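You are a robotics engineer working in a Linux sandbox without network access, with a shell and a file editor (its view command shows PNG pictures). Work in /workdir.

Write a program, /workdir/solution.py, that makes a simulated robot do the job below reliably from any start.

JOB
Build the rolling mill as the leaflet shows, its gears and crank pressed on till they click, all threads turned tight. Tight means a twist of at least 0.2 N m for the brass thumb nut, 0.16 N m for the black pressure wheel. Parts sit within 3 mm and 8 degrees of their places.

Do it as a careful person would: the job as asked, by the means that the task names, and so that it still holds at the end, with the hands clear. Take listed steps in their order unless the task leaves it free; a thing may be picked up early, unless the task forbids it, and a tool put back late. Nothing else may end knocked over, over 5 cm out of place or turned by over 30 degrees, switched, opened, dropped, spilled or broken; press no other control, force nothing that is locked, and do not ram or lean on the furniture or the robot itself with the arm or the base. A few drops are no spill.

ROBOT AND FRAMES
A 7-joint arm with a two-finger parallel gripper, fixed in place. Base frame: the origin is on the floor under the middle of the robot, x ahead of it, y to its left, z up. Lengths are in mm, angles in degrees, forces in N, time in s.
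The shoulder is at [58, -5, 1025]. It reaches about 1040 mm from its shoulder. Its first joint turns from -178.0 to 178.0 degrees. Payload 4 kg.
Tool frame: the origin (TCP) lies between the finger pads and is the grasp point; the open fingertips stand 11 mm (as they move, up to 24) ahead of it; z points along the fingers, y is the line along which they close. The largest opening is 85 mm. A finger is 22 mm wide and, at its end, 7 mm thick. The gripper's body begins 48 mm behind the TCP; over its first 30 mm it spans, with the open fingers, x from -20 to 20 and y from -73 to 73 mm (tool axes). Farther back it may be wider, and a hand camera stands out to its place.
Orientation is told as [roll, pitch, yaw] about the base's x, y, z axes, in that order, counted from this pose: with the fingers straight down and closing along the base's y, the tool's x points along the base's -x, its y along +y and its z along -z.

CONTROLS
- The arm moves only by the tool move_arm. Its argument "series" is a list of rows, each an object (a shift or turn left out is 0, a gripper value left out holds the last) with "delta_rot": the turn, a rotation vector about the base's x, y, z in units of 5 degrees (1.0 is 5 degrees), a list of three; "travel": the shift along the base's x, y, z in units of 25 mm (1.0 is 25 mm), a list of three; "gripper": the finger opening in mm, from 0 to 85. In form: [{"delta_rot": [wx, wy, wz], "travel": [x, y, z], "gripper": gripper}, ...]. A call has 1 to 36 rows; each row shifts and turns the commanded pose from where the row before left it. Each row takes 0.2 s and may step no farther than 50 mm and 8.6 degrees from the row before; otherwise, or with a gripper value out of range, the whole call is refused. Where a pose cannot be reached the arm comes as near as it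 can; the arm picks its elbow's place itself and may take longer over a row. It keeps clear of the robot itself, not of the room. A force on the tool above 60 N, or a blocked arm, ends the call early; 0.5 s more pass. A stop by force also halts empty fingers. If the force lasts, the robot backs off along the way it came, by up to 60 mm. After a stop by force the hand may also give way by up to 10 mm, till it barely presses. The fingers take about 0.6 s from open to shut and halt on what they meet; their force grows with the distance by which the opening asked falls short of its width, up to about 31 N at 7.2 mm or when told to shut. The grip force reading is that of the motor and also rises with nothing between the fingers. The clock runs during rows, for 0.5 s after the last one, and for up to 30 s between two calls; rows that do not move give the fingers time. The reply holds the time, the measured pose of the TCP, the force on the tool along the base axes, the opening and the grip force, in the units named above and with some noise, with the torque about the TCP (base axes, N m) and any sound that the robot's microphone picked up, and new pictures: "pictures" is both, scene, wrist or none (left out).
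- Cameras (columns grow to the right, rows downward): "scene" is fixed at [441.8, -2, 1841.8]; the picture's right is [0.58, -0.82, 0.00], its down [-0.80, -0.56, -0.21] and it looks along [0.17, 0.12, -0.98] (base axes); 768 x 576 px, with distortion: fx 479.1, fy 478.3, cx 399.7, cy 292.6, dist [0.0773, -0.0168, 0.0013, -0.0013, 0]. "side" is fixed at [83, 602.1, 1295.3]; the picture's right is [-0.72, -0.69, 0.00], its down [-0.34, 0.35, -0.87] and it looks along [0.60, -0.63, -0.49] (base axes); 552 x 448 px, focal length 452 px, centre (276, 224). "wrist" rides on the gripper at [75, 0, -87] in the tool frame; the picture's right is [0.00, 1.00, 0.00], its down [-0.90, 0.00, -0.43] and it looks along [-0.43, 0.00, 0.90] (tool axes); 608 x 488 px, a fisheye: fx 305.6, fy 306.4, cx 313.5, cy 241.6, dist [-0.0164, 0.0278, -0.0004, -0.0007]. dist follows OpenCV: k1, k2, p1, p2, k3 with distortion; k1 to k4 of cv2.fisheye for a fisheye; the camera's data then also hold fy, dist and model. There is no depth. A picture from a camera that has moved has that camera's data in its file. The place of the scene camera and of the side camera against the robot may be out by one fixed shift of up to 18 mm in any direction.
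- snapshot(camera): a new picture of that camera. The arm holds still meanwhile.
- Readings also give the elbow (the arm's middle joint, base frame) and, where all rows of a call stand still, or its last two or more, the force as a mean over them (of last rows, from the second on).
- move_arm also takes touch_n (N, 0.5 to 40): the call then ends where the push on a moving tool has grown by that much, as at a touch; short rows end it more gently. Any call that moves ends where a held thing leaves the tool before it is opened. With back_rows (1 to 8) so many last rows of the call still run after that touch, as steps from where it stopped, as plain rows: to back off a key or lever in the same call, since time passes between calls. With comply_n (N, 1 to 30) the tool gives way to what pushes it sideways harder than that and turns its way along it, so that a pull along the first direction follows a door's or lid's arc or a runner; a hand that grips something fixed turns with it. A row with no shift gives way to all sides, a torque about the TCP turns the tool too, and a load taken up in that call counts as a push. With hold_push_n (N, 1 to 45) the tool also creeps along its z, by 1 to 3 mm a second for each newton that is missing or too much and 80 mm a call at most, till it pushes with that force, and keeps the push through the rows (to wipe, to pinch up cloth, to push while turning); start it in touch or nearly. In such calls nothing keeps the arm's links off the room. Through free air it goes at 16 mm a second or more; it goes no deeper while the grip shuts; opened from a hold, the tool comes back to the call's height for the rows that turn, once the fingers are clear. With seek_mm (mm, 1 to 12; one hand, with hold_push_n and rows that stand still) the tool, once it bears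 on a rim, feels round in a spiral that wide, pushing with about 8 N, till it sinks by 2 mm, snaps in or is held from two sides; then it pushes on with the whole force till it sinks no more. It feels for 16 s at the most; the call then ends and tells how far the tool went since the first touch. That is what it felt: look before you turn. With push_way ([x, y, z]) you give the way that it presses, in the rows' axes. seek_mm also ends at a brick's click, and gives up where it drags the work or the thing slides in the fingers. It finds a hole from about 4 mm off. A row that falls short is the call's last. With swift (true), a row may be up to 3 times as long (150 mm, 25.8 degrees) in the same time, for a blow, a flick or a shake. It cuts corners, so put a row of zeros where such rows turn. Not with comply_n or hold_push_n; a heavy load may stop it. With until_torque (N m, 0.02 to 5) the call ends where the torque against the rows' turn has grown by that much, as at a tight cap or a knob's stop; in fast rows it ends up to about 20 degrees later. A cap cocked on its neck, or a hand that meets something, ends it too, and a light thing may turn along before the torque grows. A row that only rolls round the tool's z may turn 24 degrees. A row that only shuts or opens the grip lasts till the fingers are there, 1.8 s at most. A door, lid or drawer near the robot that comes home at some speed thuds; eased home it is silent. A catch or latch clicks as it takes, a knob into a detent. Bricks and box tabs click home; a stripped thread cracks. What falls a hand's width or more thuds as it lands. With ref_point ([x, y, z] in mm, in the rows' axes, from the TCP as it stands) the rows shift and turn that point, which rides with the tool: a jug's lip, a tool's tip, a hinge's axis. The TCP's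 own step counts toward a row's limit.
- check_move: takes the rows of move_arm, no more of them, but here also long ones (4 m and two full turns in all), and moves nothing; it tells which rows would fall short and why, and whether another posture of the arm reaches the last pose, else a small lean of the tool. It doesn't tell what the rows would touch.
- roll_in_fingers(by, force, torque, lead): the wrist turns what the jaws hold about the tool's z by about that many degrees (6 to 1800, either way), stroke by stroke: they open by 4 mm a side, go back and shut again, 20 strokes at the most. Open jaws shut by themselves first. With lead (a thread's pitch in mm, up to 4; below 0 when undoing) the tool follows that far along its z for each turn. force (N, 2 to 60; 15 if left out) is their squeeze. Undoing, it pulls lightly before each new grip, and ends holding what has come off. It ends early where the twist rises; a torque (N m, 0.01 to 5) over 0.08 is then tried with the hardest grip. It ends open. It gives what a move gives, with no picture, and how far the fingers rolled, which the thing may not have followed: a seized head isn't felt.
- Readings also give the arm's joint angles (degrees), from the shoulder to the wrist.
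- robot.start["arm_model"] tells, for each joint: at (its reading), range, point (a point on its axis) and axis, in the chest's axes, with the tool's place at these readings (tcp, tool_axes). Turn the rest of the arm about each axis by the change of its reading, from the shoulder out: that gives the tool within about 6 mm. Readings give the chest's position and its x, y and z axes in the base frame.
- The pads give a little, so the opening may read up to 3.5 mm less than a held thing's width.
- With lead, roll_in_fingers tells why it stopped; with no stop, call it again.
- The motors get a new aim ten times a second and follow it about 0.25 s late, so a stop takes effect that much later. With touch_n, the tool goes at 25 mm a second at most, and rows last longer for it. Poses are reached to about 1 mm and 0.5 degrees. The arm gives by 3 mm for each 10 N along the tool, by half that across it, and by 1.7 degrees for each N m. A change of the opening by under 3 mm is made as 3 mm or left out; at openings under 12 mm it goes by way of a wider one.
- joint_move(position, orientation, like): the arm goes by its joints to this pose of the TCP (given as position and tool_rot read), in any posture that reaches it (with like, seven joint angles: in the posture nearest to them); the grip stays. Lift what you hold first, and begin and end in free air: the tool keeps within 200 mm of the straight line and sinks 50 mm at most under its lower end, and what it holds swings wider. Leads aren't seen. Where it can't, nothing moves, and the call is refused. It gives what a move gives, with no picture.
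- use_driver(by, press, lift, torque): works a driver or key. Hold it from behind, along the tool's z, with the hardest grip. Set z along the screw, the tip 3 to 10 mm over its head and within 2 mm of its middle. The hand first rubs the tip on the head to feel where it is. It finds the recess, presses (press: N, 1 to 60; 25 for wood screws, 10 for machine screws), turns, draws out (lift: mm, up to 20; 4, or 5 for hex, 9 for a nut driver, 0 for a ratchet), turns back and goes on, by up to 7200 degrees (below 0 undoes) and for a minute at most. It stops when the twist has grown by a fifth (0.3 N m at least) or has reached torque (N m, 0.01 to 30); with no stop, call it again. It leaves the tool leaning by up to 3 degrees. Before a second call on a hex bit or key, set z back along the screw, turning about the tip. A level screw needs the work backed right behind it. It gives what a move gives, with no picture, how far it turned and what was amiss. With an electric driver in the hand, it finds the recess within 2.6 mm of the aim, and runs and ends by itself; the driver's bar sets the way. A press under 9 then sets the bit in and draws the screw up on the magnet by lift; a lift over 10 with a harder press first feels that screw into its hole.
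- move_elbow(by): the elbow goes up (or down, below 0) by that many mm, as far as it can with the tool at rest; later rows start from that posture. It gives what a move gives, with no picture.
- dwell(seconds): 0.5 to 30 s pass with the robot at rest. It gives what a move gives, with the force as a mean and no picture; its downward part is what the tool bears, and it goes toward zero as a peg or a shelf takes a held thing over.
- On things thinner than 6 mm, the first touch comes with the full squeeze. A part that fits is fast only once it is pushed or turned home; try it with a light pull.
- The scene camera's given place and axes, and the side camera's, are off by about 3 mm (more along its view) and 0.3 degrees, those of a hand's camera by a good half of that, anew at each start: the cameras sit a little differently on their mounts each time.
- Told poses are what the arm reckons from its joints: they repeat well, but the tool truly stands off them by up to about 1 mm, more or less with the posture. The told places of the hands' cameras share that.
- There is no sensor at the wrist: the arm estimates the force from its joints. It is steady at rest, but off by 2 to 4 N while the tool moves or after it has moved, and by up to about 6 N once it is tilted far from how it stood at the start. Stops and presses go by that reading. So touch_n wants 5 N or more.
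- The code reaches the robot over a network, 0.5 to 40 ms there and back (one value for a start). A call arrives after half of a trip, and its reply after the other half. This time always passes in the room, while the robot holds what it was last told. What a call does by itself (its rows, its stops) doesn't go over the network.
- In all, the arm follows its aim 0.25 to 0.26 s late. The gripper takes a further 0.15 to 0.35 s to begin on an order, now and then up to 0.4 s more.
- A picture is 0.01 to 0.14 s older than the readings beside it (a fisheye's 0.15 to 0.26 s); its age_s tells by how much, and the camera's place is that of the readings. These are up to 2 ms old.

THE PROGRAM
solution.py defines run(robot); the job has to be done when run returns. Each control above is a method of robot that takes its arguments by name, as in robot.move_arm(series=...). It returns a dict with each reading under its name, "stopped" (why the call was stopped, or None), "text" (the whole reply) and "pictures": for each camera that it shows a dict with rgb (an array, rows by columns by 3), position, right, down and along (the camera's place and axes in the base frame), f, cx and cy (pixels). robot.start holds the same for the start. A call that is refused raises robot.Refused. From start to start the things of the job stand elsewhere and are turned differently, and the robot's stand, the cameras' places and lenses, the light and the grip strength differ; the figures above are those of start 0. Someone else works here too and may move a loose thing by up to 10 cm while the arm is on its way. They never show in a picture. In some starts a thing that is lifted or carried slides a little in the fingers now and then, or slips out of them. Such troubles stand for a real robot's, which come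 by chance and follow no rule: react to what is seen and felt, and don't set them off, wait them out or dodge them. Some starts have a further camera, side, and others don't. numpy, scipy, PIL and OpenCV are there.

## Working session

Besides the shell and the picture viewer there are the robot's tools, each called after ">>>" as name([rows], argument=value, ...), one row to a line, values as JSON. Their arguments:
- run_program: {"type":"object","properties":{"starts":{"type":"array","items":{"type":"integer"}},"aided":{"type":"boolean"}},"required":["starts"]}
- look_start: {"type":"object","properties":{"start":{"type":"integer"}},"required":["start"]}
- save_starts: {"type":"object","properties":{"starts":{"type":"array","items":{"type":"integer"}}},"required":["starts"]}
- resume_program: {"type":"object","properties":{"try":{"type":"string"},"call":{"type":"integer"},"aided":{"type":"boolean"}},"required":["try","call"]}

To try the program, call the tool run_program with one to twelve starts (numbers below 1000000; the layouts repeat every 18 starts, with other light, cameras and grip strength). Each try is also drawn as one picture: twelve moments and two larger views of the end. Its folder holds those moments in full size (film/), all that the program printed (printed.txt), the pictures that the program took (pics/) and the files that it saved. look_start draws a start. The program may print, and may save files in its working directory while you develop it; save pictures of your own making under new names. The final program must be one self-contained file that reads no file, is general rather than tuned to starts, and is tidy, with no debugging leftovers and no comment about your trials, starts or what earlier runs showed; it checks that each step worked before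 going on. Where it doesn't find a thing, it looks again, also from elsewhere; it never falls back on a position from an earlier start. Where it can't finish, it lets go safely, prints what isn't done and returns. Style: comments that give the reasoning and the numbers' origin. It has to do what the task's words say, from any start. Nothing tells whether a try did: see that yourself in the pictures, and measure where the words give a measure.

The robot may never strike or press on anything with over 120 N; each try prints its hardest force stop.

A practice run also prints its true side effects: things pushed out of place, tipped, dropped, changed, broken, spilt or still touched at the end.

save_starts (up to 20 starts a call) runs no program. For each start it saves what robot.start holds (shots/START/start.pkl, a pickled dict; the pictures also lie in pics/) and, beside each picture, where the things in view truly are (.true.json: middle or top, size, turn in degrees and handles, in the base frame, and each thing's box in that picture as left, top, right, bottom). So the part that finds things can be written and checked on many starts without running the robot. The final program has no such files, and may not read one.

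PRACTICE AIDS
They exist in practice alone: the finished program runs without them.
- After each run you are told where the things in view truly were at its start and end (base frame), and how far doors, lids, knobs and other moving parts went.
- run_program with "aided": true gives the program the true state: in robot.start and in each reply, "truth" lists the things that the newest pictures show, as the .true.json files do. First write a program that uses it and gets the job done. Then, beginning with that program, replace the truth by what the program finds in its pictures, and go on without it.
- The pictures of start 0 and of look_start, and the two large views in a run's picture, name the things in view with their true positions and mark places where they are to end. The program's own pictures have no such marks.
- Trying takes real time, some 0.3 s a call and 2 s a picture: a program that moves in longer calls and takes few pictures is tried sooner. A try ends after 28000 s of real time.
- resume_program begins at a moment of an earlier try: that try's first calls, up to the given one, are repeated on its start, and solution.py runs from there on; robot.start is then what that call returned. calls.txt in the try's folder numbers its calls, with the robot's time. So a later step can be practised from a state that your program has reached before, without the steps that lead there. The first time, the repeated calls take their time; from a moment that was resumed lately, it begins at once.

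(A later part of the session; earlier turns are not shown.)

```bash
cd /workdir; cat src/70_builder.py
```

```text
# ---------------------------------------------------------------- the work

LEVEL_FIT = [4, 4, 0, 0, 0, 6]      # a thing on the table can only shift and turn in its plane
WIDE = (7, 5, 4, 3, 2, 1.5, 1.5)    # search widths in pixels for a pose that may be 3 mm out
CARRY = 25          # mm a row with a part in the hand, so that one that slips is not flung
BERTH = 125         # the frame's base reaches 90 mm from its middle, and a part 35 mm from the fingers
PARKING = [0, -110, 340]    # in front of the mill, and higher than the leaflet
# Places (mill axes) whose pictures together cover the table from two sides.
SURVEY = [(-210, 70), (-210, -110), (0, -130), (190, -110), (370, -110), (370, 120), (190, 100), (0, 100)]
LOOKOUT = (-280, -140), (380, 130)      # over places between these corners the hand keeps off wall and leaflet


class Builder:
    def __init__(self, robot):
        self.robot, self.arm = robot, Arm(robot)
        self.bench = self.planner = None
        self.held = self.width = self.in_hand = self.first_sight = None
        self.way_out = 30 * Z
        self.last_seen = None       # where to begin looking for a missing part
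        self.given_up = []          # the kinds that the last search did not turn up

    # ---- looking

    def spot_mill(self, picture):
        """The frame's rough pose in the scene camera's picture, and how well it matches."""
        view = View(picture)
        _, red, yellow = tint(2 * np.log(view.image)).transpose(2, 0, 1)
        green = cv2.morphologyEx(((red < -0.18) & (yellow > 0.03)).astype(np.uint8), cv2.MORPH_CLOSE, np.ones((3, 3)))
        _, _, stats, centres = cv2.connectedComponentsWithStats(green)
        found = []
        for k in np.argsort(-stats[1:, cv2.CC_STAT_AREA])[:3] + 1:
            # The search begins at a usual table's height, 750 mm, and the fit corrects it.
            foot = view.on_level(centres[k], 800) - 50 * Z
            poses = search(view, FRAME, [shift(foot) @ turn(Z, yaw) for yaw in range(0, 180, 10)], 70)
            found += [fit_pose([view], FRAME, pose, [10, 10, 10, 0, 0, 5]) for pose in poses[:4]]
        pose, score = max(found, key=lambda entry: entry[1], default=(np.eye(4), 0))
        # The frame looks the same from both sides; its front is the side that the robot stands on.
        return pose @ turn(Z, 180 * (apply(inv(pose), self.arm.shoulder)[1] > 0)), score

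    def find_mill(self):
        """The frame's pose, confirmed with the hand's camera from above, and that picture."""
        arm, picture = self.arm, self.robot.start["pictures"]["scene"]
        for swing in (25, -50, 25):
            mill, score = self.spot_mill(picture)
            print('scene', mill[:3, 3], score) #DEV
            if score > 0.3:
                toward = unit((arm.shoulder - mill[:3, 3]) * [1, 1, 0])
                arm.unwind(mill[:3, 3] + 110 * toward + 340 * Z)
                view = arm.look(arm.stance(mill[:3, 3] + 60 * toward + 300 * Z))
                poses = search(view, FRAME, [shift(0, 0, z) @ mill for z in range(-40, 41, 10)], 30)
                score, mill = best(fit_pose([view], FRAME, pose, [10, 10, 10, 0, 0, 3], reaches=WIDE)[::-1]
                                   for pose in poses[:3])
                print('wrist', mill[:3, 3], score) #DEV
                if score > 0.35:
                    return mill, view
            # The arm itself may be what hides it.
            aside = shift(arm.shoulder) @ turn(Z, swing) @ shift(-arm.shoulder) @ arm.aim
            arm.go(aside)
            picture = self.robot.snapshot(camera="scene")["pictures"]["scene"]
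        raise Trouble("the mill's frame is not to be seen")

    def get_bearings(self):
        """Finds the frame, how the camera sits on the hand, the table and all the parts."""
        arm = self.arm
        mill, *views = self.find_mill()
        for spin in (100, 0, -100):
            pose = arm.stance(mill[:3, 3] + 190 * Z, 0, spin) @ shift(-20, 0, 0)
            views.append(arm.look(*arm.sweep(arm.aim, pose)))
        self.bench = bench = Bench(mill)
        self.planner = Planner(arm, bench)
        self.last_seen = mill[:3, 3]
        views += [self.look_at(apply(mill, [x, y, 0]), 340) for x, y in SURVEY]
        self.calibrate(views, 10)
        bench.map_table(views)
        bench.take_stock(views)
        bench.find_block(views)
        bench.note_stands()
        # Pictures from above cannot tell a higher table from a camera that sits lower on the hand.
        rise = shift(0, 0, self.feel_table() - bench.level)
        bench.mill, arm.mount = rise @ bench.mill, inv(rise) @ arm.mount
        for thing in bench.things:
            thing.pose = rise @ thing.pose
        self.calibrate(views, 0)
        print('mill', bench.mill[:3, 3], 'rise', rise[2, 3], 'missing', [k.name for k in bench.missing()]) #DEV
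        self.find_missing(views)
        bench.note_stands()

    def calibrate(self, views, height_spread):
        """Fits the frame's pose and the camera's place on the hand to views from many sides."""
        mill, mount = self.bench.mill, self.arm.mount
        terms = [(view, visible_edges(view, FRAME, mill),
                  lambda x, tool=view.tool: inv(tool @ nudge(mount, x[6:])) @ nudge(mill, x[:6])) for view in views]
        # The last six spreads are what the task allows a camera on its mount: 3 mm and 0.3 degrees.
        x, _ = fit_edges(terms, [10, 10, height_spread, 0, 0, 3, 3, 3, 3, 0.3, 0.3, 0.3], WIDE)
        print('mount', x, _) #DEV
        self.bench.mill, self.arm.mount = nudge(mill, x[:6]), nudge(mount, x[6:])
        for view in views:
            view.pose = view.tool @ self.arm.mount

    def feel_table(self):
        """The table's height, from a light touch of the shut fingertips on bare wood."""
        arm, bench = self.arm, self.bench
        spots = self.planner.spots(Thing(NUT, bench.mill))
        poses = [(arm.stance(spot + tip_reach(0) * Z), cost) for spot, cost in spots]
        for pose, _ in sorted(poses, key=lambda entry: entry[1] + arm.strain(entry[0]))[:3]:
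            arm.go(*self.way_to(shift(0, 0, 50) @ pose), grip=0, rest=2)
            if arm.move(shift(0, 0, 7) @ pose, touch_n=8) is None:
                arm.move(shift(0, 0, -8) @ pose, touch_n=6, pace=2)
            level = arm.place[2] - tip_reach(0)
            arm.go(shift(0, 0, 60) @ pose)
            if abs(level - bench.level) < 5:
                return level
        return bench.level

    def look_at(self, point, distance):
        """A picture of a point from as steeply above it as the arm can reach."""
        arm = self.arm
        for lean in range(5, 75, 5):
            pose = arm.stance(point, lean) @ shift(-arm.mount[:3, 3] - distance * unit([-0.1, 0, 1]))
            pose[2, 3] = max(pose[2, 3], self.bench.level + 215)
            if arm.strain(pose) < 1.5:
                break
        return arm.look(*self.way_to(arm.within_reach(pose)), grip=85)

    def look_closely(self, thing, wanted, opening=85, orientations=()):
        """A near picture that shows much of a thing; wanted rates the direction from it to the camera."""
        arm, middle = self.arm, thing.middle
        stances = [arm.stance(middle, lean, spin) for lean in range(0, 80, 12) for spin in (0, -90, 90)]
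        options = []
        for k, stance in enumerate([at(pose, middle) for pose in orientations] + stances):
            for x, y, distance in itertools.product((0, -0.2, -0.45), (0, -0.6, 0.6), (140, 180, 240)):
                pose = stance @ shift(-arm.mount[:3, 3] - distance * unit([x, y, 1]))
                merit = wanted(-stance[:3, :3] @ unit([x, y, 1])) + 0.3 * (k < len(orientations))
                options.append((merit - distance / 300 - 0.2 * abs(y) - 0.15 * arm.strain(pose)
                                - norm(turn_between(stances[0], pose)) / 1000, pose))
        points = apply(thing.pose, thing.shape.core[:60])
        nearby = [(shape, pose) for shape, pose in self.bench.solids(thing)
                  if norm(pose[:3, 3] - middle) < shape.radius + 90]
        choice = -np.inf, None
        for merit, pose in sorted(options, key=lambda option: -option[0]):
            if merit <= choice[0]:
                break
            if self.headroom(pose) > 45 and self.clearance(pose, 12) > 11:
                eye = apply(pose, arm.mount[:3, 3])
                hidden = np.any([shape.hides(apply(inv(place), points), apply(inv(place), eye))
                                 for shape, place in nearby + [(hand_shape(opening, 3.0), pose)]], 0)
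                choice = best([choice, (merit - 2 * hidden.mean(), pose)])
        if choice[1] is None:
            return self.look_at(middle, 300)
        return arm.look(*self.way_to(choice[1]), grip=opening)

    def look_round(self, thing, count):
        """Takes near pictures of a thing, each from a new side, and yields those taken so far."""
        views = []
        for _ in range(count):
            sides = [unit(view.eye - thing.middle) for view in views] or [Z]
            views.append(self.look_closely(thing, lambda way: min(45, *(angle_between(way, s) for s in sides)) / 30))
            yield views

    def examine(self, kind, point):
        """Looks whether a missing part lies at a point, and how."""
        *_, views = self.look_round(Thing(PATCH, shift(point)), 3)
        score, thing = self.bench.make_out(views, kind, point)
        print('EXAMINE', kind.name, [v.n for v in views], point.tolist(), round(score, 2), apply(inv(self.bench.mill), thing.middle)); tr(self, thing) #DEV
        if score > 1.05:
            thing.examined = True
            self.bench.things.append(thing)

    def find_missing(self, views=()):
        """Follows up what the given views show of the missing parts, then looks round where one
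        was seen last, then all over the table."""
        bench, views, tried = self.bench, list(views), []
        x, y, _ = apply(inv(bench.mill), self.last_seen)
        stops = [(x - 70, y), (x + 70, y), (x, y - 90), (x, y + 90)] + SURVEY
        while True:
            for kind, point in bench.leads(views) if len(views) > 1 else ():
                if kind in bench.missing() and all(k is not kind or norm(p - point) > 30 for k, p in tried):
                    tried.append((kind, point))
                    self.examine(kind, point)
            if not bench.missing() or not stops:
                break
            x, y = np.clip(stops.pop(0), *LOOKOUT)
            views = views[-2:] + [self.look_at(apply(bench.mill, [x, y, 0]), 300)]
            bench.audit(views[-1])
        self.given_up = bench.missing()

    # ---- moving

    def bodies(self, pose):
        """What moves with the tool."""
        if self.held is None:
            return [(BUSY_HAND, pose)]
        return [(hand_shape(self.arm.opening), pose), (self.held.shape, pose @ self.in_hand)]

    def clearance(self, pose, enough):
        return min(self.planner.room(shape, place, self.held, enough=enough) for shape, place in self.bodies(pose))

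    def headroom(self, pose):
        return min(apply(place, shape.points)[:, 2].min() for shape, place in self.bodies(pose)) - self.bench.level

    def round_mill(self, a, b):
        """Places between a and b (mill axes) that keep the way as far from the mill as its ends are,
        up to BERTH, so that a part is not carried over the open frame."""
        berth = min(BERTH, norm(a[:2]), norm(b[:2]))
        if norm(np.linspace(a, b, 20)[:, :2]).min() >= 0.9 * berth:
            return []
        via = apply(turn(Z, heading(a) + wrap(heading(b) - heading(a)) / 2), [berth, 0, (a[2] + b[2]) / 2])
        return [*self.round_mill(a, via), via, *self.round_mill(via, b)]

    def detour(self, pose):
        """The places by which a held part goes to a pose: it leaves or enters the mill by the nearest side."""
        back = inv(self.bench.mill)
        a, b = (apply(back @ tool @ self.in_hand, [0, 0, 0]) for tool in (self.arm.aim, pose))
        ends = []
        for end, other in ((a, b), (b, a)):
            out = end * [1, 1, 0] if norm(end[:2]) > 10 else np.sign(other[1]) * Y
            ends.append(max(BERTH, norm(end[:2])) * unit(out) + end[2] * Z)
        places = np.array([ends[0], *self.round_mill(*ends), ends[1]])
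        offsets = np.linspace(apply(back, self.arm.aim[:3, 3]) - a, apply(back, pose[:3, 3]) - b, len(places))
        return apply(self.bench.mill, places + offsets)

    def way_to(self, pose):
        """Poses up, across and down to a pose. A part is carried no higher than it takes to clear
        the tallest loose one, 45 mm, and the mill, so that it would not fall far."""
        arm = self.arm
        steps, heights = [arm.aim] + arm.sweep(arm.aim, pose, self.detour(pose) if self.held else ()), []

        def raised(step, height):
            step = arm.within_reach(at(step, [*step[:2, 3], height]), 10)
            wall = min(self.planner.wall_gap(shape, place) for shape, place in self.bodies(step))
            return shift(min(wall - 10, 0) * self.bench.mill[:3, 0]) @ step

        for step in steps:
            low = 55 - self.headroom(step)
            levels = step[2, 3] + (low if self.held else max(low, 0)) + np.arange(0, 200, 15)
            needed = self.clearance(raised(step, levels[-1]), 14) - 0.5
            heights.append(next(z for z in levels if self.clearance(raised(step, z), 14) > needed))
        return [*map(raised, steps, ndimage.maximum_filter1d(heights, 3)), pose]

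    # ---- taking and putting down

    def lose(self, thing, point):
        self.last_seen = np.array(point)
        self.bench.things = [t for t in self.bench.things if t is not thing]

    def pick(self, leg, lift):
        """Takes the part of a leg, after a last look at it, and draws it away by lift."""
        arm, bench, thing, grip, pose = self.arm, self.bench, leg.thing, leg.grip, leg.pose
        tool = pose @ grip.pose
        opening, _ = self.planner.opening(tool, grip.width, thing)
        # Seen from straight above, its place does not depend on its exact height.
        view = self.look_closely(thing, lambda way: 2 * way[2], opening, [tool])
        turned = [nudge(pose, [0, 0, 0, 0, 0, yaw]) for yaw in range(-6, 7, 3)]
        guesses = [pose] + search(view, thing.shape, turned, 7)[:2]
        seen, edges = max((fit_pose([view], thing.shape, guess, LEVEL_FIT, bench.solids(thing), WIDE[1:])
                           for guess in guesses), key=lambda entry: entry[1])
        if thing.kind.yaws(pose, 90)[-1] == 0:
            seen = at(pose, seen[:3, 3])
        thing.pose, tool = seen, seen @ grip.pose
        print('seen', view.n, seen[:3, 3] - pose[:3, 3], turn_between(pose, seen)[2:], round(edges, 2), bench.presence(view, thing)); tr(self, thing) #DEV
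        gone = bench.audit(view)
        if edges < 0.5 * thing.kind.sharpness and not thing.examined:
            gone.append(thing)
        if gone:
            self.lose(gone[-1], gone[-1].middle)
            raise Trouble(f"the {gone[-1].kind.name} is not where it was")
< truncated lines 269-317 >
...'TROUBLE', trouble) #DEV
        arm = self.arm
        if self.held and not arm.empty():
            try:
                arm.go(arm.within_reach(shift(self.way_out) @ arm.aim), pace=15)
                return self.set_down(self.held.pose)
            except Trouble:
                # Failing that, it is lowered onto whatever is beneath it.
                if not arm.empty():
                    arm.feel(shift(0, 0, -self.headroom(arm.aim)) @ arm.aim)
        if self.held:
            self.lose(self.held, arm.place)
            self.held = None
        if arm.opening > 3:
            arm.move(grip=arm.opening + PLAY, rest=2)
        arm.move(arm.within_reach(shift(0, 0, 40) @ arm.aim), pace=15)

    # ---- putting in

    def sag(self, view):
        """By how far the held part has slid down in the fingers: the shift that best lays the
        edges it showed as they shut on those that it shows now."""
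        first, shape = self.first_sight, self.held.shape
        pose, down = first.tool @ self.in_hand, unit(-view.tool[2, :3] * [1, 0, 1])
        pixels = np.argwhere(grow(first.cover(shape, pose), 3) & ~grow(~first.open_pixels, 2))[:, ::-1]
        edges = apply(pose, visible_edges(first, shape, pose)[:, :3])
        if len(pixels) < 300 or not len(edges):
            return 0
        depths = norm(edges - first.eye)[KDTree(first.project(edges)).query(pixels)[1]]
        points = apply(inv(first.tool), first.eye + first.rays(pixels) * depths[:, None])
        before = np.ravel([sample(edge_map, pixels) for edge_map in first.edge_maps])
        likeness = []
        for sag in range(15):
            moved = view.project(apply(view.tool, points + sag * down))
            now = np.ravel([sample(edge_map, moved) for edge_map in view.edge_maps])
            likeness.append(unit(before - before.mean()) @ unit(now - now.mean()))
        return int(np.argmax(likeness)) if max(likeness) > likeness[0] + 0.05 else 0

    def aim_at(self, target):
        """Brings the part to just before its place (mill axes) and sights the two together.
        Returns the tool's pose that puts it there, and by how far the part hangs lower than that."""
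        arm, bench, thing = self.arm, self.bench, self.held
        back = APPROACH[thing.kind]
        pause = bench.mill @ shift(hover(back)) @ target @ inv(self.in_hand)
        there = norm(pause[:3, 3] - arm.place) < norm(back) + 15
        view = arm.look(*[pause] if there else self.way_to(pause), pace=CARRY)
        mill, score = fit_pose([view], FRAME, bench.mill, [1, 1, 0, 0, 0, 0],
                               bench.solids(thing)[1:] + [(thing.shape, view.tool @ self.in_hand)])
        print('frame', (inv(bench.mill) @ mill)[:3, 3], round(score, 2)) #DEV
        if thing.kind not in PRESSED and score > 0.4 and norm((mill - bench.mill)[:3, 3]) < 1.5:
            bench.mill = between(bench.mill, mill, 0.4)
        dump_hand(self, view, 'hover') #DEV
        return bench.mill @ target @ inv(self.in_hand), self.sag(view)

    def put_in(self, target):
        """Slides the held part into its place, feeling round for the way in if it meets a rim."""
        arm, kind = self.arm, self.held.kind
        way = self.bench.mill[:3, :3] @ unit(APPROACH[kind])
        # Push fits take up to 24 N.
        for seek, push in ((3, 24), (5, 32)):
            tool, sag = self.aim_at(target)
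            if sag: print('SLID', kind.name, round(sag, 1)) #DEV
            self.way_out = way * norm(APPROACH[kind])
            arm.go(shift(self.way_out + sag * Z) @ tool, rest=2)
            # A part that sags meets its seat early; a block meets nothing but the slot's rim.
            early = 0 if kind in SLOTTED else sag
            for _ in range(3):
                short = arm.feel(shift(way * ((tool - arm.aim)[:3, 3] @ way - 0.5)) @ arm.aim) - 0.5
                print('   short', round(short, 1)); tr(self, self.held, 1) #DEV
                if arm.empty():
                    raise Trouble(f"the {kind.name} left the fingers")
                if kind not in PRESSED and short < early + 2.5:
                    return
                arm.move(rest=4, hold_push_n=push if kind in PRESSED else 8, seek_mm=seek, push_way=(-way).tolist())
                left = (arm.place - tool[:3, 3]) @ way
                print('   left', round(left, 1), inv(self.bench.mill)[:3, :3] @ (arm.place - tool[:3, 3])) #DEV
                # No rim is nearer to its seat than 7 mm.
                if arm.clicked() if kind in PRESSED else left < (1 if kind in SLOTTED else early + 4.5):
                    return
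                if not 0 < left < short - 2:
                    break
        raise Trouble(f"the {kind.name} does not go in")

    def check(self, thing):
        """Makes sure that a part sits where it was put. From aslant, a wrong height shows as a shift."""
        bench = self.bench
        for views in self.look_round(thing, 3):
            pose, edges = fit_pose(views, thing.shape, thing.pose, [2, 2, 0, 0, 0, 4], bench.solids(thing))
            shares = [bench.presence(view, thing) for view in views]
            print('CHECK', thing.kind.name, views[-1].n, [s and round(float(s), 2) for s in shares], inv(bench.mill)[:3, :3] @ (pose - thing.pose)[:3, 3], round(thing.kind.turned(pose, thing.pose), 1), round(edges, 2)); tr(self, thing) #DEV
            if (np.mean([share for share in shares if share is not None] or [0]) > 0.5
                    and edges > 0.4 * thing.kind.sharpness and thing.is_at(pose, 2.5)):
                return
        self.lose(thing, thing.middle)
        raise Trouble(f"the {thing.kind.name} does not sit right")

    def tighten(self, thing, seat):
        """Screws home a part that stands on its thread. One that binds early is backed off once."""
        arm, seat = self.arm, self.bench.mill @ seat
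        travel, height, torque = THREADS[thing.kind]
        home, left = arm.stance(apply(seat, height * Z)), (thing.pose - seat)[2, 3]
        arm.go(*self.way_to(shift(0, 0, left + 20) @ home), grip=38, rest=2)
        stopped = "" if arm.feel(shift(0, 0, left) @ home) < 3 else "in the way"
        margin = 1.4
        for second_try in (False, True):
            while not stopped and margin > 1:
                # The fingers creep up from stroke to stroke.
                arm.move(at(arm.aim, home[:3, 3] + max(left, 0) * Z), touch_n=10)
                rolled, stopped = arm.roll(900, lead=PITCH, torque=margin * torque)
                left -= PITCH * rolled / 360
                # Where it should be home, weak fingers slip before they reach so much more than is asked.
                margin -= 0.12 * (left < 0 or rolled < 360)
            tight = "torque" in stopped and left < 2 and "crack" not in arm.sounds
            if tight or second_try or "twist" not in stopped:
                break
            arm.roll(-min(900, 360 * abs(travel - left) / PITCH + 90), lead=-PITCH, force=40)
            arm.move(grip=38, rest=2)
            left, stopped = min(travel, left + 2.5 * PITCH), ""
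        print('   turns', (travel - left) / PITCH, margin, stopped) #DEV
        arm.move(grip=38)
        arm.rise_and_untwist(home[2, 3] + travel + 45)
        if not tight:
            self.lose(thing, thing.middle)
            raise Trouble(f"the {thing.kind.name} did not come tight")
        thing.pose = seat

    def build_in(self, thing, to, seat):
        """Takes the held part to the pose where it is let go in the mill."""
        arm, bench, kind = self.arm, self.bench, thing.kind
        target = inv(bench.mill) @ to
        try:
            self.put_in(target)
        except Trouble:
            # A part that slips out right over its place may well have dropped into it.
            if not arm.empty() or kind in PRESSED or norm((arm.pose @ self.in_hand - to)[:2, 3]) > 10:
                raise
        self.let_go(bench.mill @ (target if kind in THREADS else seat), bench.mill[:3, :3] @ unit(APPROACH[kind]))

    def make_fast(self, thing, seat):
        """Ends a step: the part is checked in its place and, if it has a thread, screwed home."""
        thing.loose = False
        if not thing.examined:
            self.check(thing)
        if thing.kind in THREADS:
            self.tighten(thing, seat)
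            self.check(thing)

    def hemmed_in(self, thing):
        """Whether the mill, as built by the time of a part's step, would overhang it or keep the hand from it."""
        bench = self.bench
        step = max(k for k, (kind, _) in enumerate(STEPS) if kind is thing.kind)
        later = Planner(self.arm, copy.copy(bench))
        later.bench.things = [thing] + [Thing(kind, bench.mill @ seat) for kind, seat in STEPS[:step]]
        return (min(later.room(thing.shape, shift(0, 0, z) @ thing.pose, thing) for z in range(30, 100, 10)) < 4
                or later.route(thing, bench.mill @ release_pose(*STEPS[step])).grip is None)

    def make_room(self):
        """Moves aside the parts that lie so near the frame that they could not be taken later."""
        for thing in list(self.bench.things):
            near = thing.kind in PARTS and norm(thing.middle - self.bench.mill[:3, 3]) < 140
            if near and thing in self.bench.things and self.hemmed_in(thing):
                leg = self.planner.route(thing, None)
                print('MAKE ROOM', thing.kind.name, leg.cost) #DEV
                try:
                    if leg.grip:
                        self.pick(leg, 30 * Z)
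                        self.set_down(leg.to)
                except Trouble as trouble:
                    self.clear_up(trouble)

    def slide_tray(self, seat):
        """Slides the gears' empty tray aside, by the least that will do, if the crank would meet it."""
        bench = self.bench
        pockets = [pose[:3, 3] for shape, pose in bench.stands if shape is POCKET]
        if len(pockets) != 2:
            return
        pose = shift(*np.mean(pockets, 0)[:2], bench.level) @ turn(Z, heading(pockets[0] - pockets[1]))
        tray = Thing(TRAY, pose)
        bench.things.append(tray)
        bench.stands = [stand for stand in bench.stands if stand[0] is not POCKET]
        path = [bench.mill @ shift(x, 0, 0) @ seat for x in (0, 16, 32)]
        # The job lets other things end up to 50 mm from where they were.
        for far, bearing in itertools.product(range(0, 37, 4), (90, -90, 45, -45, 0)):
            offset = (bench.mill @ turn(Z, bearing))[:3, 0] * far
            goal = shift(offset) @ pose
            if min(gap(TRAY.shape, goal, CRANK.shape, place) for place in path) > 5:
                if far == 0:
                    return
                leg = self.planner.route(tray, goal)
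                if leg.last and self.planner.room(TRAY.shape, goal, tray) > 3:
                    print('TRAY', far, bearing, leg.cost, leg.grip.pose[:3, 2:]) #DEV
                    self.pick(leg, offset)
                    return self.let_go(goal, Z)

    def next_leg(self, kind, seat, shunned):
        """The best carry for one of the loose parts of a kind; one that lies on the mill goes first."""
        things = sorted(self.bench.loose(kind), key=lambda thing: norm((thing.pose - self.bench.mill)[:2, 3]))
        if not things:
            raise Trouble(f"the {kind.name} is nowhere to be seen")
        if norm((things[0].pose - self.bench.mill)[:2, 3]) < 80:
            things = things[:1]
        goal = self.bench.mill @ release_pose(kind, seat)
        legs = [self.planner.route(thing, goal, shunned) for thing in things]
        leg = min(legs, key=lambda leg: leg.cost)
        return leg if leg.grip else self.planner.fish_out(things[0])

    def mount(self, kind, seat):
        """One step of the leaflet, taken up anew after each mishap."""
        arm, bench, shunned = self.arm, self.bench, []
        approach = bench.mill[:3, :3] @ APPROACH[kind]
        thread = (THREADS[kind][0] if kind in THREADS else 0) * Z
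        arm.sounds.clear()
        for _ in range(14):
            save_ck(self, kind.name) #DEV
            self.way_out = 30 * Z
            try:
                if arm.contorted():
                    arm.unwind(apply(bench.mill, PARKING))
                if bench.missing() != self.given_up or not bench.loose(kind):
                    self.find_missing()
                there = [t for t in bench.things if t.kind is kind and t.is_at(bench.mill @ seat, 3, thread)]
                if there and (kind not in PRESSED or arm.clicked()):
                    return self.make_fast(there[0], seat)
                if kind is CRANK:
                    self.slide_tray(seat)
                leg = self.next_leg(kind, seat, shunned)
                if leg.grip is None:
                    self.shove(leg.thing)
                    continue
                print('ROUTE', kind.name, round(leg.cost, 1), leg.last, 'w', leg.grip.width, leg.grip.pose[:3, 3], leg.grip.pose[:3, 2], 'gripcost %.2f' % leg.grip.cost, 'ROUGH' * leg.grip.rough) #DEV
                shunned.append(leg.grip)
                # One that is stuck on its way in is drawn back along that way.
                self.pick(leg, approach if leg.thing.is_at(bench.mill @ seat, 5, approach) else 30 * Z)
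                if leg.last:
                    self.build_in(leg.thing, leg.to, seat)
                    return self.make_fast(leg.thing, seat)
                settles = leg.grip.rough or toppled(leg.thing)
                self.set_down(leg.to)
                shunned.pop()
                if settles:
                    self.lose(leg.thing, leg.thing.middle)
            except Trouble as trouble:
                self.clear_up(trouble)
        raise Trouble(f"the {kind.name} could not be brought to its place")

    def unseated(self):
        """The steps to do again. The steel tables merely rest on their pegs, where a part that
        slips from the fingers later on can knock them off."""
        steps = []
        for thing in [thing for thing in self.bench.things if thing.kind is TABLE]:
            try:
                self.check(thing)
            except Trouble:
                steps.append((TABLE, inv(self.bench.mill) @ thing.pose))
        return steps

    def withdraw(self):
        """Takes the hand well clear of the work."""
        if self.bench:
            self.arm.move(*self.way_to(self.arm.stance(apply(self.bench.mill, PARKING))))


def run(robot):
    builder, to_do = Builder(robot), list(STEPS)

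    def work():
        while to_do:
            builder.mount(*to_do[0])
            to_do.pop(0)

    try:
        builder.get_bearings()
        builder.make_room()
        work()
        to_do += builder.unseated()
        work()
        print("The mill is built.")
    except Exception as trouble:    # whatever it was, nothing must be left in the hand
        builder.clear_up(trouble)
        print(f"Not mounted: {', '.join(kind.name for kind, _ in to_do)}.")
    builder.withdraw()
```

```bash
cd /workdir; sed -n 262,320p src/70_builder.py; cat src/50_bench.py
```

```text
        print('seen', view.n, seen[:3, 3] - pose[:3, 3], turn_between(pose, seen)[2:], round(edges, 2), bench.presence(view, thing)); tr(self, thing) #DEV
        gone = bench.audit(view)
        if edges < 0.5 * thing.kind.sharpness and not thing.examined:
            gone.append(thing)
        if gone:
            self.lose(gone[-1], gone[-1].middle)
            raise Trouble(f"the {gone[-1].kind.name} is not where it was")
        top = apply(seen, thing.shape.points)[:, 2].max()
        near = shift(0, 0, top + 6 - apply(tool, hand_shape(opening).corners)[:, 2].min()) @ tool
        arm.go(*self.way_to(near), grip=opening, rest=2)
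        if arm.feel(tool) < 3:
            in_hand = inv(arm.pose) @ seen
            if grip.rough:
                arm.move(grip=0, rest=2)    # the part may jerk round, which ends the call
            view = arm.look(grip=0)
            # The pads give by up to 3.5 mm. As they shut, they centre the part between them.
            if -4 < arm.opening - grip.width < 2.5 or grip.rough and not arm.empty():
                self.in_hand = shift(0, -apply(in_hand, grip.pose[:3, 3])[1], 0) @ in_hand
                self.held, self.width, thing.examined = thing, arm.opening, False
                self.first_sight = view
                dump_hand(self, view, 'grip') #DEV
                return arm.go(arm.within_reach(shift(lift) @ arm.aim), pace=15)
        self.lose(thing, thing.middle)
        raise Trouble(f"the fingers missed the {thing.kind.name}")

    def let_go(self, pose, way, play=PLAY):
        """Opens, draws back and notes the part's pose."""
        arm, thing = self.arm, self.held
        arm.go(grip=self.width + play, rest=2)
        thing.pose, self.held = pose, None
        arm.go(arm.within_reach(shift(40 * way) @ arm.aim), pace=15)

    def set_down(self, pose):
        arm = self.arm
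        tool = pose @ inv(self.in_hand)
        arm.go(*self.way_to(shift(0, 0, 20) @ tool), pace=CARRY, rest=2)
        arm.feel(shift(0, 0, -1) @ tool)
        self.let_go(pose, Z, self.planner.opening(tool, self.width, self.held, (16, PLAY))[0] - self.width)

    def shove(self, thing):
        """Pushes a part out of a tight spot, if that can be done, and has it looked for anew."""
        arm = self.arm
        tool, stroke = self.planner.shove(thing)
        print('SHOVE', thing.kind.name, tool is not None and (apply(inv(self.bench.mill) @ tool, [0, 0, 24]), inv(self.bench.mill)[:3, :3] @ stroke)) #DEV
        if tool is not None:
            arm.go(*self.way_to(arm.within_reach(shift(0, 0, 150) @ tool)), grip=0, rest=3)
            arm.go(shift(0, 0, 70) @ tool, rest=2)
            if arm.feel(tool) < 6:
                arm.move(shift(stroke) @ arm.aim, touch_n=15)
            arm.go(arm.within_reach(shift(0, 0, 100) @ arm.aim), pace=CARRY)
        self.lose(thing, thing.middle)

    def clear_up(self, trouble):
        """After a mishap: puts back what is still held, or notes its loss, and gets the hand clear."""
        print(f"Mishap: {trouble}.")
        print('TROUBLE', trouble) #DEV
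        arm = self.arm
        if self.held and not arm.empty():
            try:


# ---------------------------------------------------------------- finding things

def tint(logs):
    """Brightness, red over green and green over blue from the logarithms of R, G and B."""
    return np.stack([logs[..., 1], logs[..., 0] - logs[..., 1], logs[..., 1] - logs[..., 2]], -1)


class Bench:
    """What is known of the table top, the mill and the things round it."""

    def __init__(self, mill):
        self.mill = mill
        self.things, self.stands = [], []
        self.area = Box((-330, 530), (-240, 400), 1e3)      # until the table's edges are seen
        self.leaflet = mill @ shift(0, 140, 0)
        self.wood = None

    @property
    def level(self):
        return self.mill[2, 3]

    def solids(self, *but):
        return [(FRAME, self.mill)] + [(t.shape, t.pose) for t in self.things if t not in but]

    def colours(self, view):
        """Each pixel's colour class. Colours are taken relative to the wood nearby, which takes
        out the light's and the camera's cast; the bounds lie midway between the materials."""
        if not hasattr(view, "colours"):
            tints = tint(2 * np.log(view.image))
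            if self.wood is None:
                ring = [self.mill @ turn(Z, angle) @ [radius, 0, 0, 1]
                        for angle in range(0, 360, 5) for radius in (110, 130, 150)]
                pixels = view.project(np.array(ring)[:, :3])
                self.wood = np.median(sample(tints, pixels[view.within(pixels)]), 0)
            small = tints[::4, ::4]
            wooden = view.open_pixels[::4, ::4] & (norm((small - self.wood) / [1.5, 0.08, 0.13]) < 1)
            wooden = wooden.astype(np.float32)[..., None].repeat(3, 2)
            sums, counts = (sum(w * cv2.GaussianBlur(m, (0, 0), s) for s, w in ((7, 1), (30, 0.02)))
                            for m in (wooden * small, wooden))
            view.tints = tints - cv2.resize((sums + 1e-5 * self.wood) / (counts + 1e-5), tints.shape[1::-1])
            light, red, yellow = view.tints.transpose(2, 0, 1)
            # Where yellow metal mirrors the lamp, the sensor's red is full and the tint is lost.
            burnt = (view.rgb[..., 0] > 248) & (view.rgb[..., 2] < 0.85 * view.rgb[..., 1])
            view.colours = np.select(
                [(red < -0.33) & ~burnt, (red > 0.35) & (red > yellow),
                 (light < -0.9) & (yellow < 0.2) | (light < -0.25) & (red + yellow < -0.2),
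                 (red + yellow < -0.25) & ~burnt, (yellow - 2.5 * red > 0.15) & (yellow > 0.25),
                 (red > 0.05) & (yellow > 0.1), (light > 0.28) & ((yellow > -0.1) | burnt), abs(light) < 0.4],
                range(OTHER), OTHER).astype(np.uint8)
        return view.colours

    def painted(self, view, kind):
        """The mask of the pixels that have a kind's colours; dark steel may pass for black."""
        also = {RED: BLACK, STEEL: BLACK, BLACK: STEEL, BRASS: GLARE, BRONZE: GLARE}.get(kind.colour)
        return (self.colours(view) == kind.colour) | (self.colours(view) == also)

    def unexplained(self, view, kind=None):
        """The pixels that no known thing accounts for. With a kind, only the things count that
        could be taken for it, so that it is also found on top of others."""
        solids = self.solids() if kind is None else [(FRAME if kind is PLATE else FITTINGS, self.mill)] + [
            (t.shape, t.pose) for t in self.things if t.kind.family == kind.family]
        return view.open_pixels & ~grow(np.any([view.cover(shape, pose) for shape, pose in solids], 0), 2)

    def plain_ground(self, view):
        """The pixels that have the table or the frame behind them; floor, wall and leaflet look like steel."""
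        if not hasattr(view, "ground"):
            pixels = np.indices(view.rgb.shape[:2])[::-1, 1::3, 1::3].transpose(1, 2, 0)
            table = self.on_table(view.on_level(pixels, self.level), 3) & (view.rays(pixels)[..., 2] < -0.3)
            table = cv2.resize(table.astype(np.uint8), view.rgb.shape[1::-1]) > 0
            view.ground = table | view.cover(FRAME, self.mill)
        return view.ground

    def overlap(self, view, kind, pose, free):
        """The share of its outline that has its colour, less the share of a band round it that has."""
        inside, painted = view.cover(kind.shape, pose), self.painted(view, kind)
        back = inv(self.mill)
        if FRAME.hides(apply(back @ pose, kind.shape.core[:40]), apply(back, view.eye)).mean() > 0.1:
            free = free & (self.colours(view) != GREEN)
        telling = free & self.plain_ground(view)
        band = grow(inside, 4) & ~grow(inside, 1) & telling
        inside = ~grow(~inside, 1)
        if (inside & telling).sum() <= 0.4 * inside.sum() or not band.any():
            return None
        spilt = painted & (self.colours(view) != BLACK) if kind.colour == STEEL else painted
        share = painted[inside & telling].mean() - spilt[band].mean()
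        if kind.colour == BRONZE:
            # The two bearings differ in where their notch is, so the face opposite has to look even.
            face, out = (20, 1) if kind is UPPER else (0, -1)
            if out * unit(apply(inv(pose), view.eye))[2] > 0.5:
                light = sample(view.tints, view.project(apply(pose, [[0, y, face] for y in range(-10, 11)])))
                share -= np.clip(4 * (light[:, 0].std() - 0.03), 0, 0.4)
        if kind in (LONG, SHORT):
            # What tells the rollers and their two ways round apart is where they end. That only
            # shows from the side, as their polished end faces mirror the wood.
            ray, changes = unit(apply(inv(pose), view.eye)), []
            across = np.outer(range(-8, 9, 2), unit(np.cross(X, ray)))
            for end, out in ((kind.shape.lo[0], -1), (kind.shape.hi[0], 1)):
                points = apply(pose, [[(end + s * out * d) * X + across for d in range(5, 12)] for s in SIDES])
                if abs(ray[0]) > 0.6 or view.marked(free, points).mean((1, 2)).min() < 0.5:
                    return None
                changes.append(view.marked(spilt & free, points[0]).any(1).mean()
                               - view.marked(spilt & telling, points[1]).any(1).mean())
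            share += 0.7 * min(changes) - 0.4
        return share

    def presence(self, view, thing):
        """The share of a thing that shows its colour where it should be, or None if it is hidden."""
        points = in_sight(view, thing.shape, thing.pose, thing.shape.core, self.solids(thing))
        if len(points) > 0.1 * len(thing.shape.core):
            return view.marked(self.painted(view, thing.kind), apply(thing.pose, points)).mean()

    def audit(self, view):
        """Strikes off the loose parts that a picture shows to be gone, and returns them."""
        near = [t for t in self.things if t.loose and t.kind in PARTS and self.remoteness(view, t.middle) < 330]
        shares = [self.presence(view, thing) for thing in near]
        print('   audit', [(t.kind.name, round(s, 2)) for t, s in zip(near, shares) if s is not None and s < 0.7]) #DEV
        gone = [thing for thing, share in zip(near, shares) if share is not None and share < 0.3]
        self.things = [thing for thing in self.things if thing not in gone]
        return gone

    def blobs(self, view, free):
        """Patches of the parts' colours on the table: (colour, middle of what they show, pixels)."""
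        for colour in range(GLARE):
            mask = np.isin(self.colours(view), [colour] + [GLARE] * (colour in (BRASS, BRONZE)))
            mask = (mask & free & self.plain_ground(view)).astype(np.uint8)
            mask = grow(cv2.morphologyEx(mask, cv2.MORPH_OPEN, np.ones((5, 5))), 1)
            count, labels, stats, centres = cv2.connectedComponentsWithStats(mask.astype(np.uint8))
            for k in range(1, count):
                point = view.on_level(centres[k], self.level + 15)
                area = stats[k, cv2.CC_STAT_AREA] * (norm(point - view.eye) / view.f[0]) ** 2
                # The least that a part shows is the crank handle's end, 170 square mm.
                if 130 < area < 20000 and norm(point - view.eye) < 600:
                    yield colour, point, np.nonzero(labels == k)

    def on_table(self, points, margin=0.0):
        """Which points lie over the table, short of its edges and of the leaflet."""
        inside = self.area.distance(apply(inv(self.mill), points)) < -margin
        behind = Box(225, (-12, 1e3), 1e3).distance(apply(inv(self.leaflet), points)) < margin
        return inside & ~behind

    def map_table(self, views):
        """Finds the table's edges and the leaflet's foot from where the views show bare wood."""
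        grid = np.stack(np.meshgrid(np.arange(-600.0, 800, 4), np.arange(-400.0, 700, 4), 0), -1)[:, :, 0]
        seen, wooden = np.zeros((2,) + grid.shape[:2])
        for view in views:
            points = apply(self.mill, grid)
            masks = np.dstack([self.unexplained(view), self.colours(view) == WOOD]).astype(np.float32)
            free, wood = (sample(masks, view.project(points)) > 0.5).transpose(2, 0, 1)
            free &= unit(view.eye - points)[..., 2] > 0.5
            seen, wooden = seen + free, wooden + (free & wood)
        labels, _ = ndimage.label(ndimage.binary_opening(wooden > 0.2 * seen, iterations=2))
        top = labels == np.argmax(np.bincount(labels[labels > 0]))
        lo, hi = np.percentile(grid[top], (0.2, 99.8), axis=0)
        self.area = Box((lo[0] - 2, hi[0] + 2), (lo[1] - 2, hi[1] + 2), 1e3)
        # The leaflet hides a stretch of the table that is wider than any part, 140 mm.
        hidden = ~top & (self.area.distance(grid * [1, 0, 1]) < 0) & (grid[..., 1] > 80)
        hidden = cv2.morphologyEx(hidden.astype(np.uint8), cv2.MORPH_OPEN, np.ones((35, 35))) > 0
        columns = np.flatnonzero(hidden.any(0))
        rim = grid[hidden.argmax(0)[columns], columns]
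        lines = [shift(point) @ turn(Z, yaw) for point in rim[::3] for yaw in range(-30, 31)
                 if abs(point[0]) < 150]
        foot = max(lines, key=lambda line: (abs(apply(inv(line), rim)[:, 1]) < 4).sum(),
                   default=inv(self.mill) @ self.leaflet)
        along, off, _ = apply(inv(foot), grid[~top & (self.area.distance(grid) < 0)]).T
        along = along[abs(off - 12) < 6]
        middle = max(range(-200, 200, 4), key=lambda x: (abs(along - x) < 210).sum())
        self.leaflet = self.mill @ foot @ shift(middle, 0, 0)

    def find_block(self, views):
        """The wooden block has the table's colour, but shows two dark holes 64 mm apart."""
        found = []
        for view in views:
            light = np.where(self.colours(view) >= BRONZE, view.tints[..., 0], 0).astype(np.float32)
            dark = (cv2.medianBlur(cv2.GaussianBlur(light, (0, 0), 5), 5) - cv2.GaussianBlur(light, (0, 0), 1.5))
            peaks = (dark == cv2.dilate(dark, np.ones((9, 9)))) & (dark > 0.15) & self.unexplained(view)
            holes = [view.on_level(pixel[::-1], self.level + 15) for pixel in np.argwhere(peaks)]
            holes = [hole for hole in holes if self.on_table(hole) and norm(hole - view.eye) < 480]
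            for a, b in itertools.combinations(holes, 2):
                if abs(norm(a - b) - 64) < 3:
                    pose = shift((a + b) / 2 - 15 * Z) @ turn(Z, heading(a - b))
                    found.append(fit_pose([view], BLOCK.shape, pose, [3, 3, 0, 0, 0, 3]))
        pose, score = max(found, key=lambda entry: entry[1], default=(None, 0))
        if score > 0.4:
            self.things.append(Thing(BLOCK, pose))

    def note_stands(self):
        """The wooden stands hardly show against the table, but the parts that lie in them do."""
        self.stands = [(t.kind.stand, t.pose) for t in self.things
                       if t.kind.stand and abs(t.pose[2, 3] + t.kind.stand.lo[2] - self.level) < 2]

    def loose(self, kind):
        return [thing for thing in self.things if thing.kind is kind and thing.loose]

    def missing(self):
        return [kind for kind in PARTS if sum(t.kind is kind for t in self.things) < kind.count]

    def take_stock(self, views):
        """Names the parts that plainly lie as they were laid out. The second round is for the
        kinds whose patch first went to a like one."""
        for _ in range(2):
            options = [(kind, kind.rests[0]) for kind in self.missing()]
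            if not options:
                break
            free = {view: self.unexplained(view) for view in views}
            patches = [(view, *blob) for view in views for blob in self.blobs(view, free[view])]
            new, tried = [], []
            for view, colour, point, pixels in sorted(patches, key=lambda p: self.remoteness(p[0], p[2])):
                if free[view][pixels].mean() < 0.45 or sum(c == colour and norm(p - point) < 25 for c, p in tried) > 1:
                    continue
                tried.append((colour, point))
                near = sorted((v for v in views if v is not view and self.remoteness(v, point) < 520),
                              key=lambda v: self.remoteness(v, point))
                score, thing = best(match for kind, rest in options if kind.colour == colour
                                    for match in self.resting([view] + near[:1], free, kind, rest, point))
                if score > 1.35:
                    new.append((score, thing))
                    free = {v: mask & ~grow(v.cover(thing.shape, thing.pose), 2) for v, mask in free.items()}
            for score, thing in sorted(new, key=lambda entry: -entry[0]):
                if thing.kind in self.missing():
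                    self.things.append(thing)
                    print('   found', thing.kind.name, apply(inv(self.mill), thing.middle), round(score, 2)) #DEV

    def remoteness(self, view, point):
        """A point's distance from the camera, with more added the less is seen of its surroundings."""
        if not hasattr(view, "clear"):
            view.clear = view.open_pixels & ~view.cover(FRAME, self.mill)
        ring = [point + 30 * turn(Z, angle)[:3, 0] for angle in range(0, 360, 45)]
        return norm(point - view.eye) + 400 * (1 - view.marked(view.clear, ring).mean())

    def match(self, views, free, kind, pose, spread):
        """(score, thing) for a part fitted to the views from a first guess of its pose.

        The score adds the shares of matching edges and colour: about 1.6 for the right part,
        and 1.3 for a toothed one seen so near that its teeth show.
        """
        pose, edges = fit_pose(views, kind.shape, pose, spread, self.solids())
        shares = [self.overlap(view, kind, pose, free[view]) for view in views]
        score = edges + np.mean([share for share in shares if share is not None] or [0])
        return score * self.possible(kind.shape, pose), Thing(kind, pose)

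    def possible(self, shape, pose):
        """Whether a thing can lie like that: over the table, neither sunk into anything nor in mid-air."""
        points = apply(pose, shape.points)
        height = points[:, 2].min() - self.level
        return bool(self.on_table(points, -12).mean() > 0.9 and min(height, gap(shape, pose, FRAME, self.mill)) > -4
                    and (height < 20 or any(gap(shape, pose, *solid) < 5 for solid in self.solids())))

    def resting(self, views, free, kind, rest, point):
        """The matches for a part that lies in a rest on the table, where the first view shows a point."""
        view = views[0]
        # Of the crank, the patch is its red handle; of a roller, its body.
        seen = kind.shape.hulls[2 if kind in (CRANK, WHEEL) else 0].mean(0)
        middle = view.on_level(view.project(point), self.level + apply(rest, seen)[2])
        poses = [shift(middle) @ turn(Z, yaw) @ shift(-apply(rest, seen)) @ rest
                 for yaw in kind.yaws(rest, 15 if kind.shape.radius < 40 else 6)]
        possible = grow(self.painted(view, kind), int(7 * view.f[0] / norm(middle - view.eye))) | ~free[view]
        poses = [p for p in poses if view.marked(possible, apply(p, kind.shape.points[::5])).mean() > 0.7]
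        poses = search(view, kind.shape, poses, 6 + 0.35 * kind.shape.radius, free[view])[:2 + (kind in (LONG, SHORT))]
        poses += [pose @ turn(Z, 180) for pose in poses if kind in (LONG, SHORT)]
        return [self.match(views, free, kind, pose, [5, 5, 0, 0, 0, 8]) for pose in poses]

    def votes(self, views, kind, points):
        """For each point, the views that show a kind's colour there, less those that see through it."""
        rows, votes = np.c_[points, np.arange(len(points))], np.zeros(len(points))
        around = Shape([Box(*zip(points.min(0) - 1, points.max(0) + 1))], step=50)
        for view in views:
            painted = self.painted(view, kind)
            votes += view.marked(painted & self.unexplained(view, kind) & self.plain_ground(view), points)
            bare = in_sight(view, around, np.eye(4), rows[~view.marked(painted, points)], self.solids())
            votes[bare[:, 3].astype(int)] -= 1
        taken = np.any([shape.distance(apply(inv(pose), points)) < -1 for shape, pose in self.solids()], 0)
        return np.where(taken | (points[:, 2] < self.level - 1) | ~self.on_table(points, -30), -len(views), votes)

    def leads(self, views):
        """(kind, point) for the patches in the views that may be missing parts, at any height."""
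        for kind, view in itertools.product(self.missing(), views):
            for colour, point, _ in self.blobs(view, self.unexplained(view, kind)):
                if colour == kind.colour:
                    ray = np.array([view.on_level(view.project(point), self.level + z) for z in range(4, 160, 4)])
                    votes = self.votes(views, kind, ray)
                    if votes.max() > 0:
                        yield kind, ray[votes == votes.max()][:8].mean(0)

    def lying_anyhow(self, views, free, kind, point):
        """The matches for a part near a point that may lean on something or lie on top of it.
        Random poses are jostled till they keep within its outline in each view and fill it."""
        shape, rng = kind.shape, np.random.default_rng(0)
        step = (shape.radius + 20) / 25
        grid = point + step * (np.indices((51, 51, 51)).reshape(3, -1).T - 25)
        votes = self.votes(views, kind, grid).reshape(51, 51, 51)
        labels, _ = ndimage.label(votes == votes.max())
        sizes = np.bincount(labels.ravel(), np.exp(-(norm(grid - point) / 15) ** 2))
        body = grid[labels.ravel() == 1 + np.argmax(sizes[1:])]
        votes = ndimage.gaussian_filter(ndimage.maximum_filter(votes, 3), 0.7)
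        normals = []
        for view in views:
            rays = unit(body - view.eye)
            for angle in range(0, 360, 30):
                out = (lean_to(rays.mean(0)) @ turn(Z, angle))[:3, 0]
                grazing = rays[np.argmax(rays @ out)]
                normals.append(unit(out - (out @ grazing) * grazing))
        normals = np.array(normals)
        outline = (normals @ body.T).max(1)
        points = rng.permutation(shape.points)[:200] - shape.middle
        turns = Rotation.random(1000, random_state=0).as_matrix()
        places, worth = np.tile(body.mean(0), (1000, 1)), np.full(1000, -np.inf)
        for size in np.geomspace(0.2, 0.02, 90):
            new_turns = Rotation.from_rotvec(rng.normal(0, size, places.shape)).as_matrix() @ turns
            new_places = places + rng.normal(0, 0.4 * size * shape.radius, places.shape)
            moved = new_turns @ points.T + new_places[..., None]
            cells = (moved.swapaxes(0, 1) - point[:, None, None]) / step + 25
            new = (ndimage.map_coordinates(votes, cells, order=1, mode="nearest").mean(1)
                   - 0.5 * np.clip((outline - (normals @ moved).max(2)) / step, 0, 4).mean(1))
            up = new > worth
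            turns[up], places[up], worth[up] = new_turns[up], new_places[up], new[up]
            keep = np.argsort(-worth)[:max(120, len(worth) * 24 // 25)]
            turns, places, worth = turns[keep], places[keep], worth[keep]
        poses = []
        for axes, place in zip(turns, places):
            pose = shift(place - axes @ shape.middle)
            pose[:3, :3] = axes
            if len(poses) < 10 and all(kind.turned(pose, other) > 15 for other in poses):
                poses.append(pose)
        spread = [5, 5, 5, 10, 10, 10]
        poses = [fit_pose(views, shape, pose, spread, self.solids(), (6, 4))[0] for pose in poses]
        return [self.match(views, free, kind, pose, spread) for pose in poses]

    def make_out(self, views, kind, point):
        """The best match for a part in close views of a point; a plain rest is given the benefit."""
        free = {view: self.unexplained(view, kind) for view in views}
        score, thing = best(self.lying_anyhow(views, free, kind, point))
        found = [(score - 0.1, thing)]
        for rest in kind.rests:
            found += self.resting(views, free, kind, rest, point)
            # Also the rest that is nearest to the free pose.
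            pose = min(thing.pose @ twins(kind), key=lambda p: angle_between(p[2, :3], rest[2, :3]))
            levelling = turn_between(lean_to(-(pose @ inv(rest))[:3, 2]), AS_IS)
            pose = nudge(pose @ shift(kind.shape.middle), np.r_[0, 0, 0, levelling])
            pose[2, 3] = self.level + apply(rest, kind.shape.middle)[2]
            found.append(self.match(views, free, kind, pose @ shift(-kind.shape.middle), [5, 5, 0, 0, 0, 8]))
        print('   make_out', kind.name, [(round(float(s), 2), round(angle_between(Z, t.pose[:3, 2])), round(t.middle[2] - self.level)) for s, t in found[:1] + sorted(found[1:], key=lambda e: -e[0])[:4]]) #DEV
        return best(found)
```

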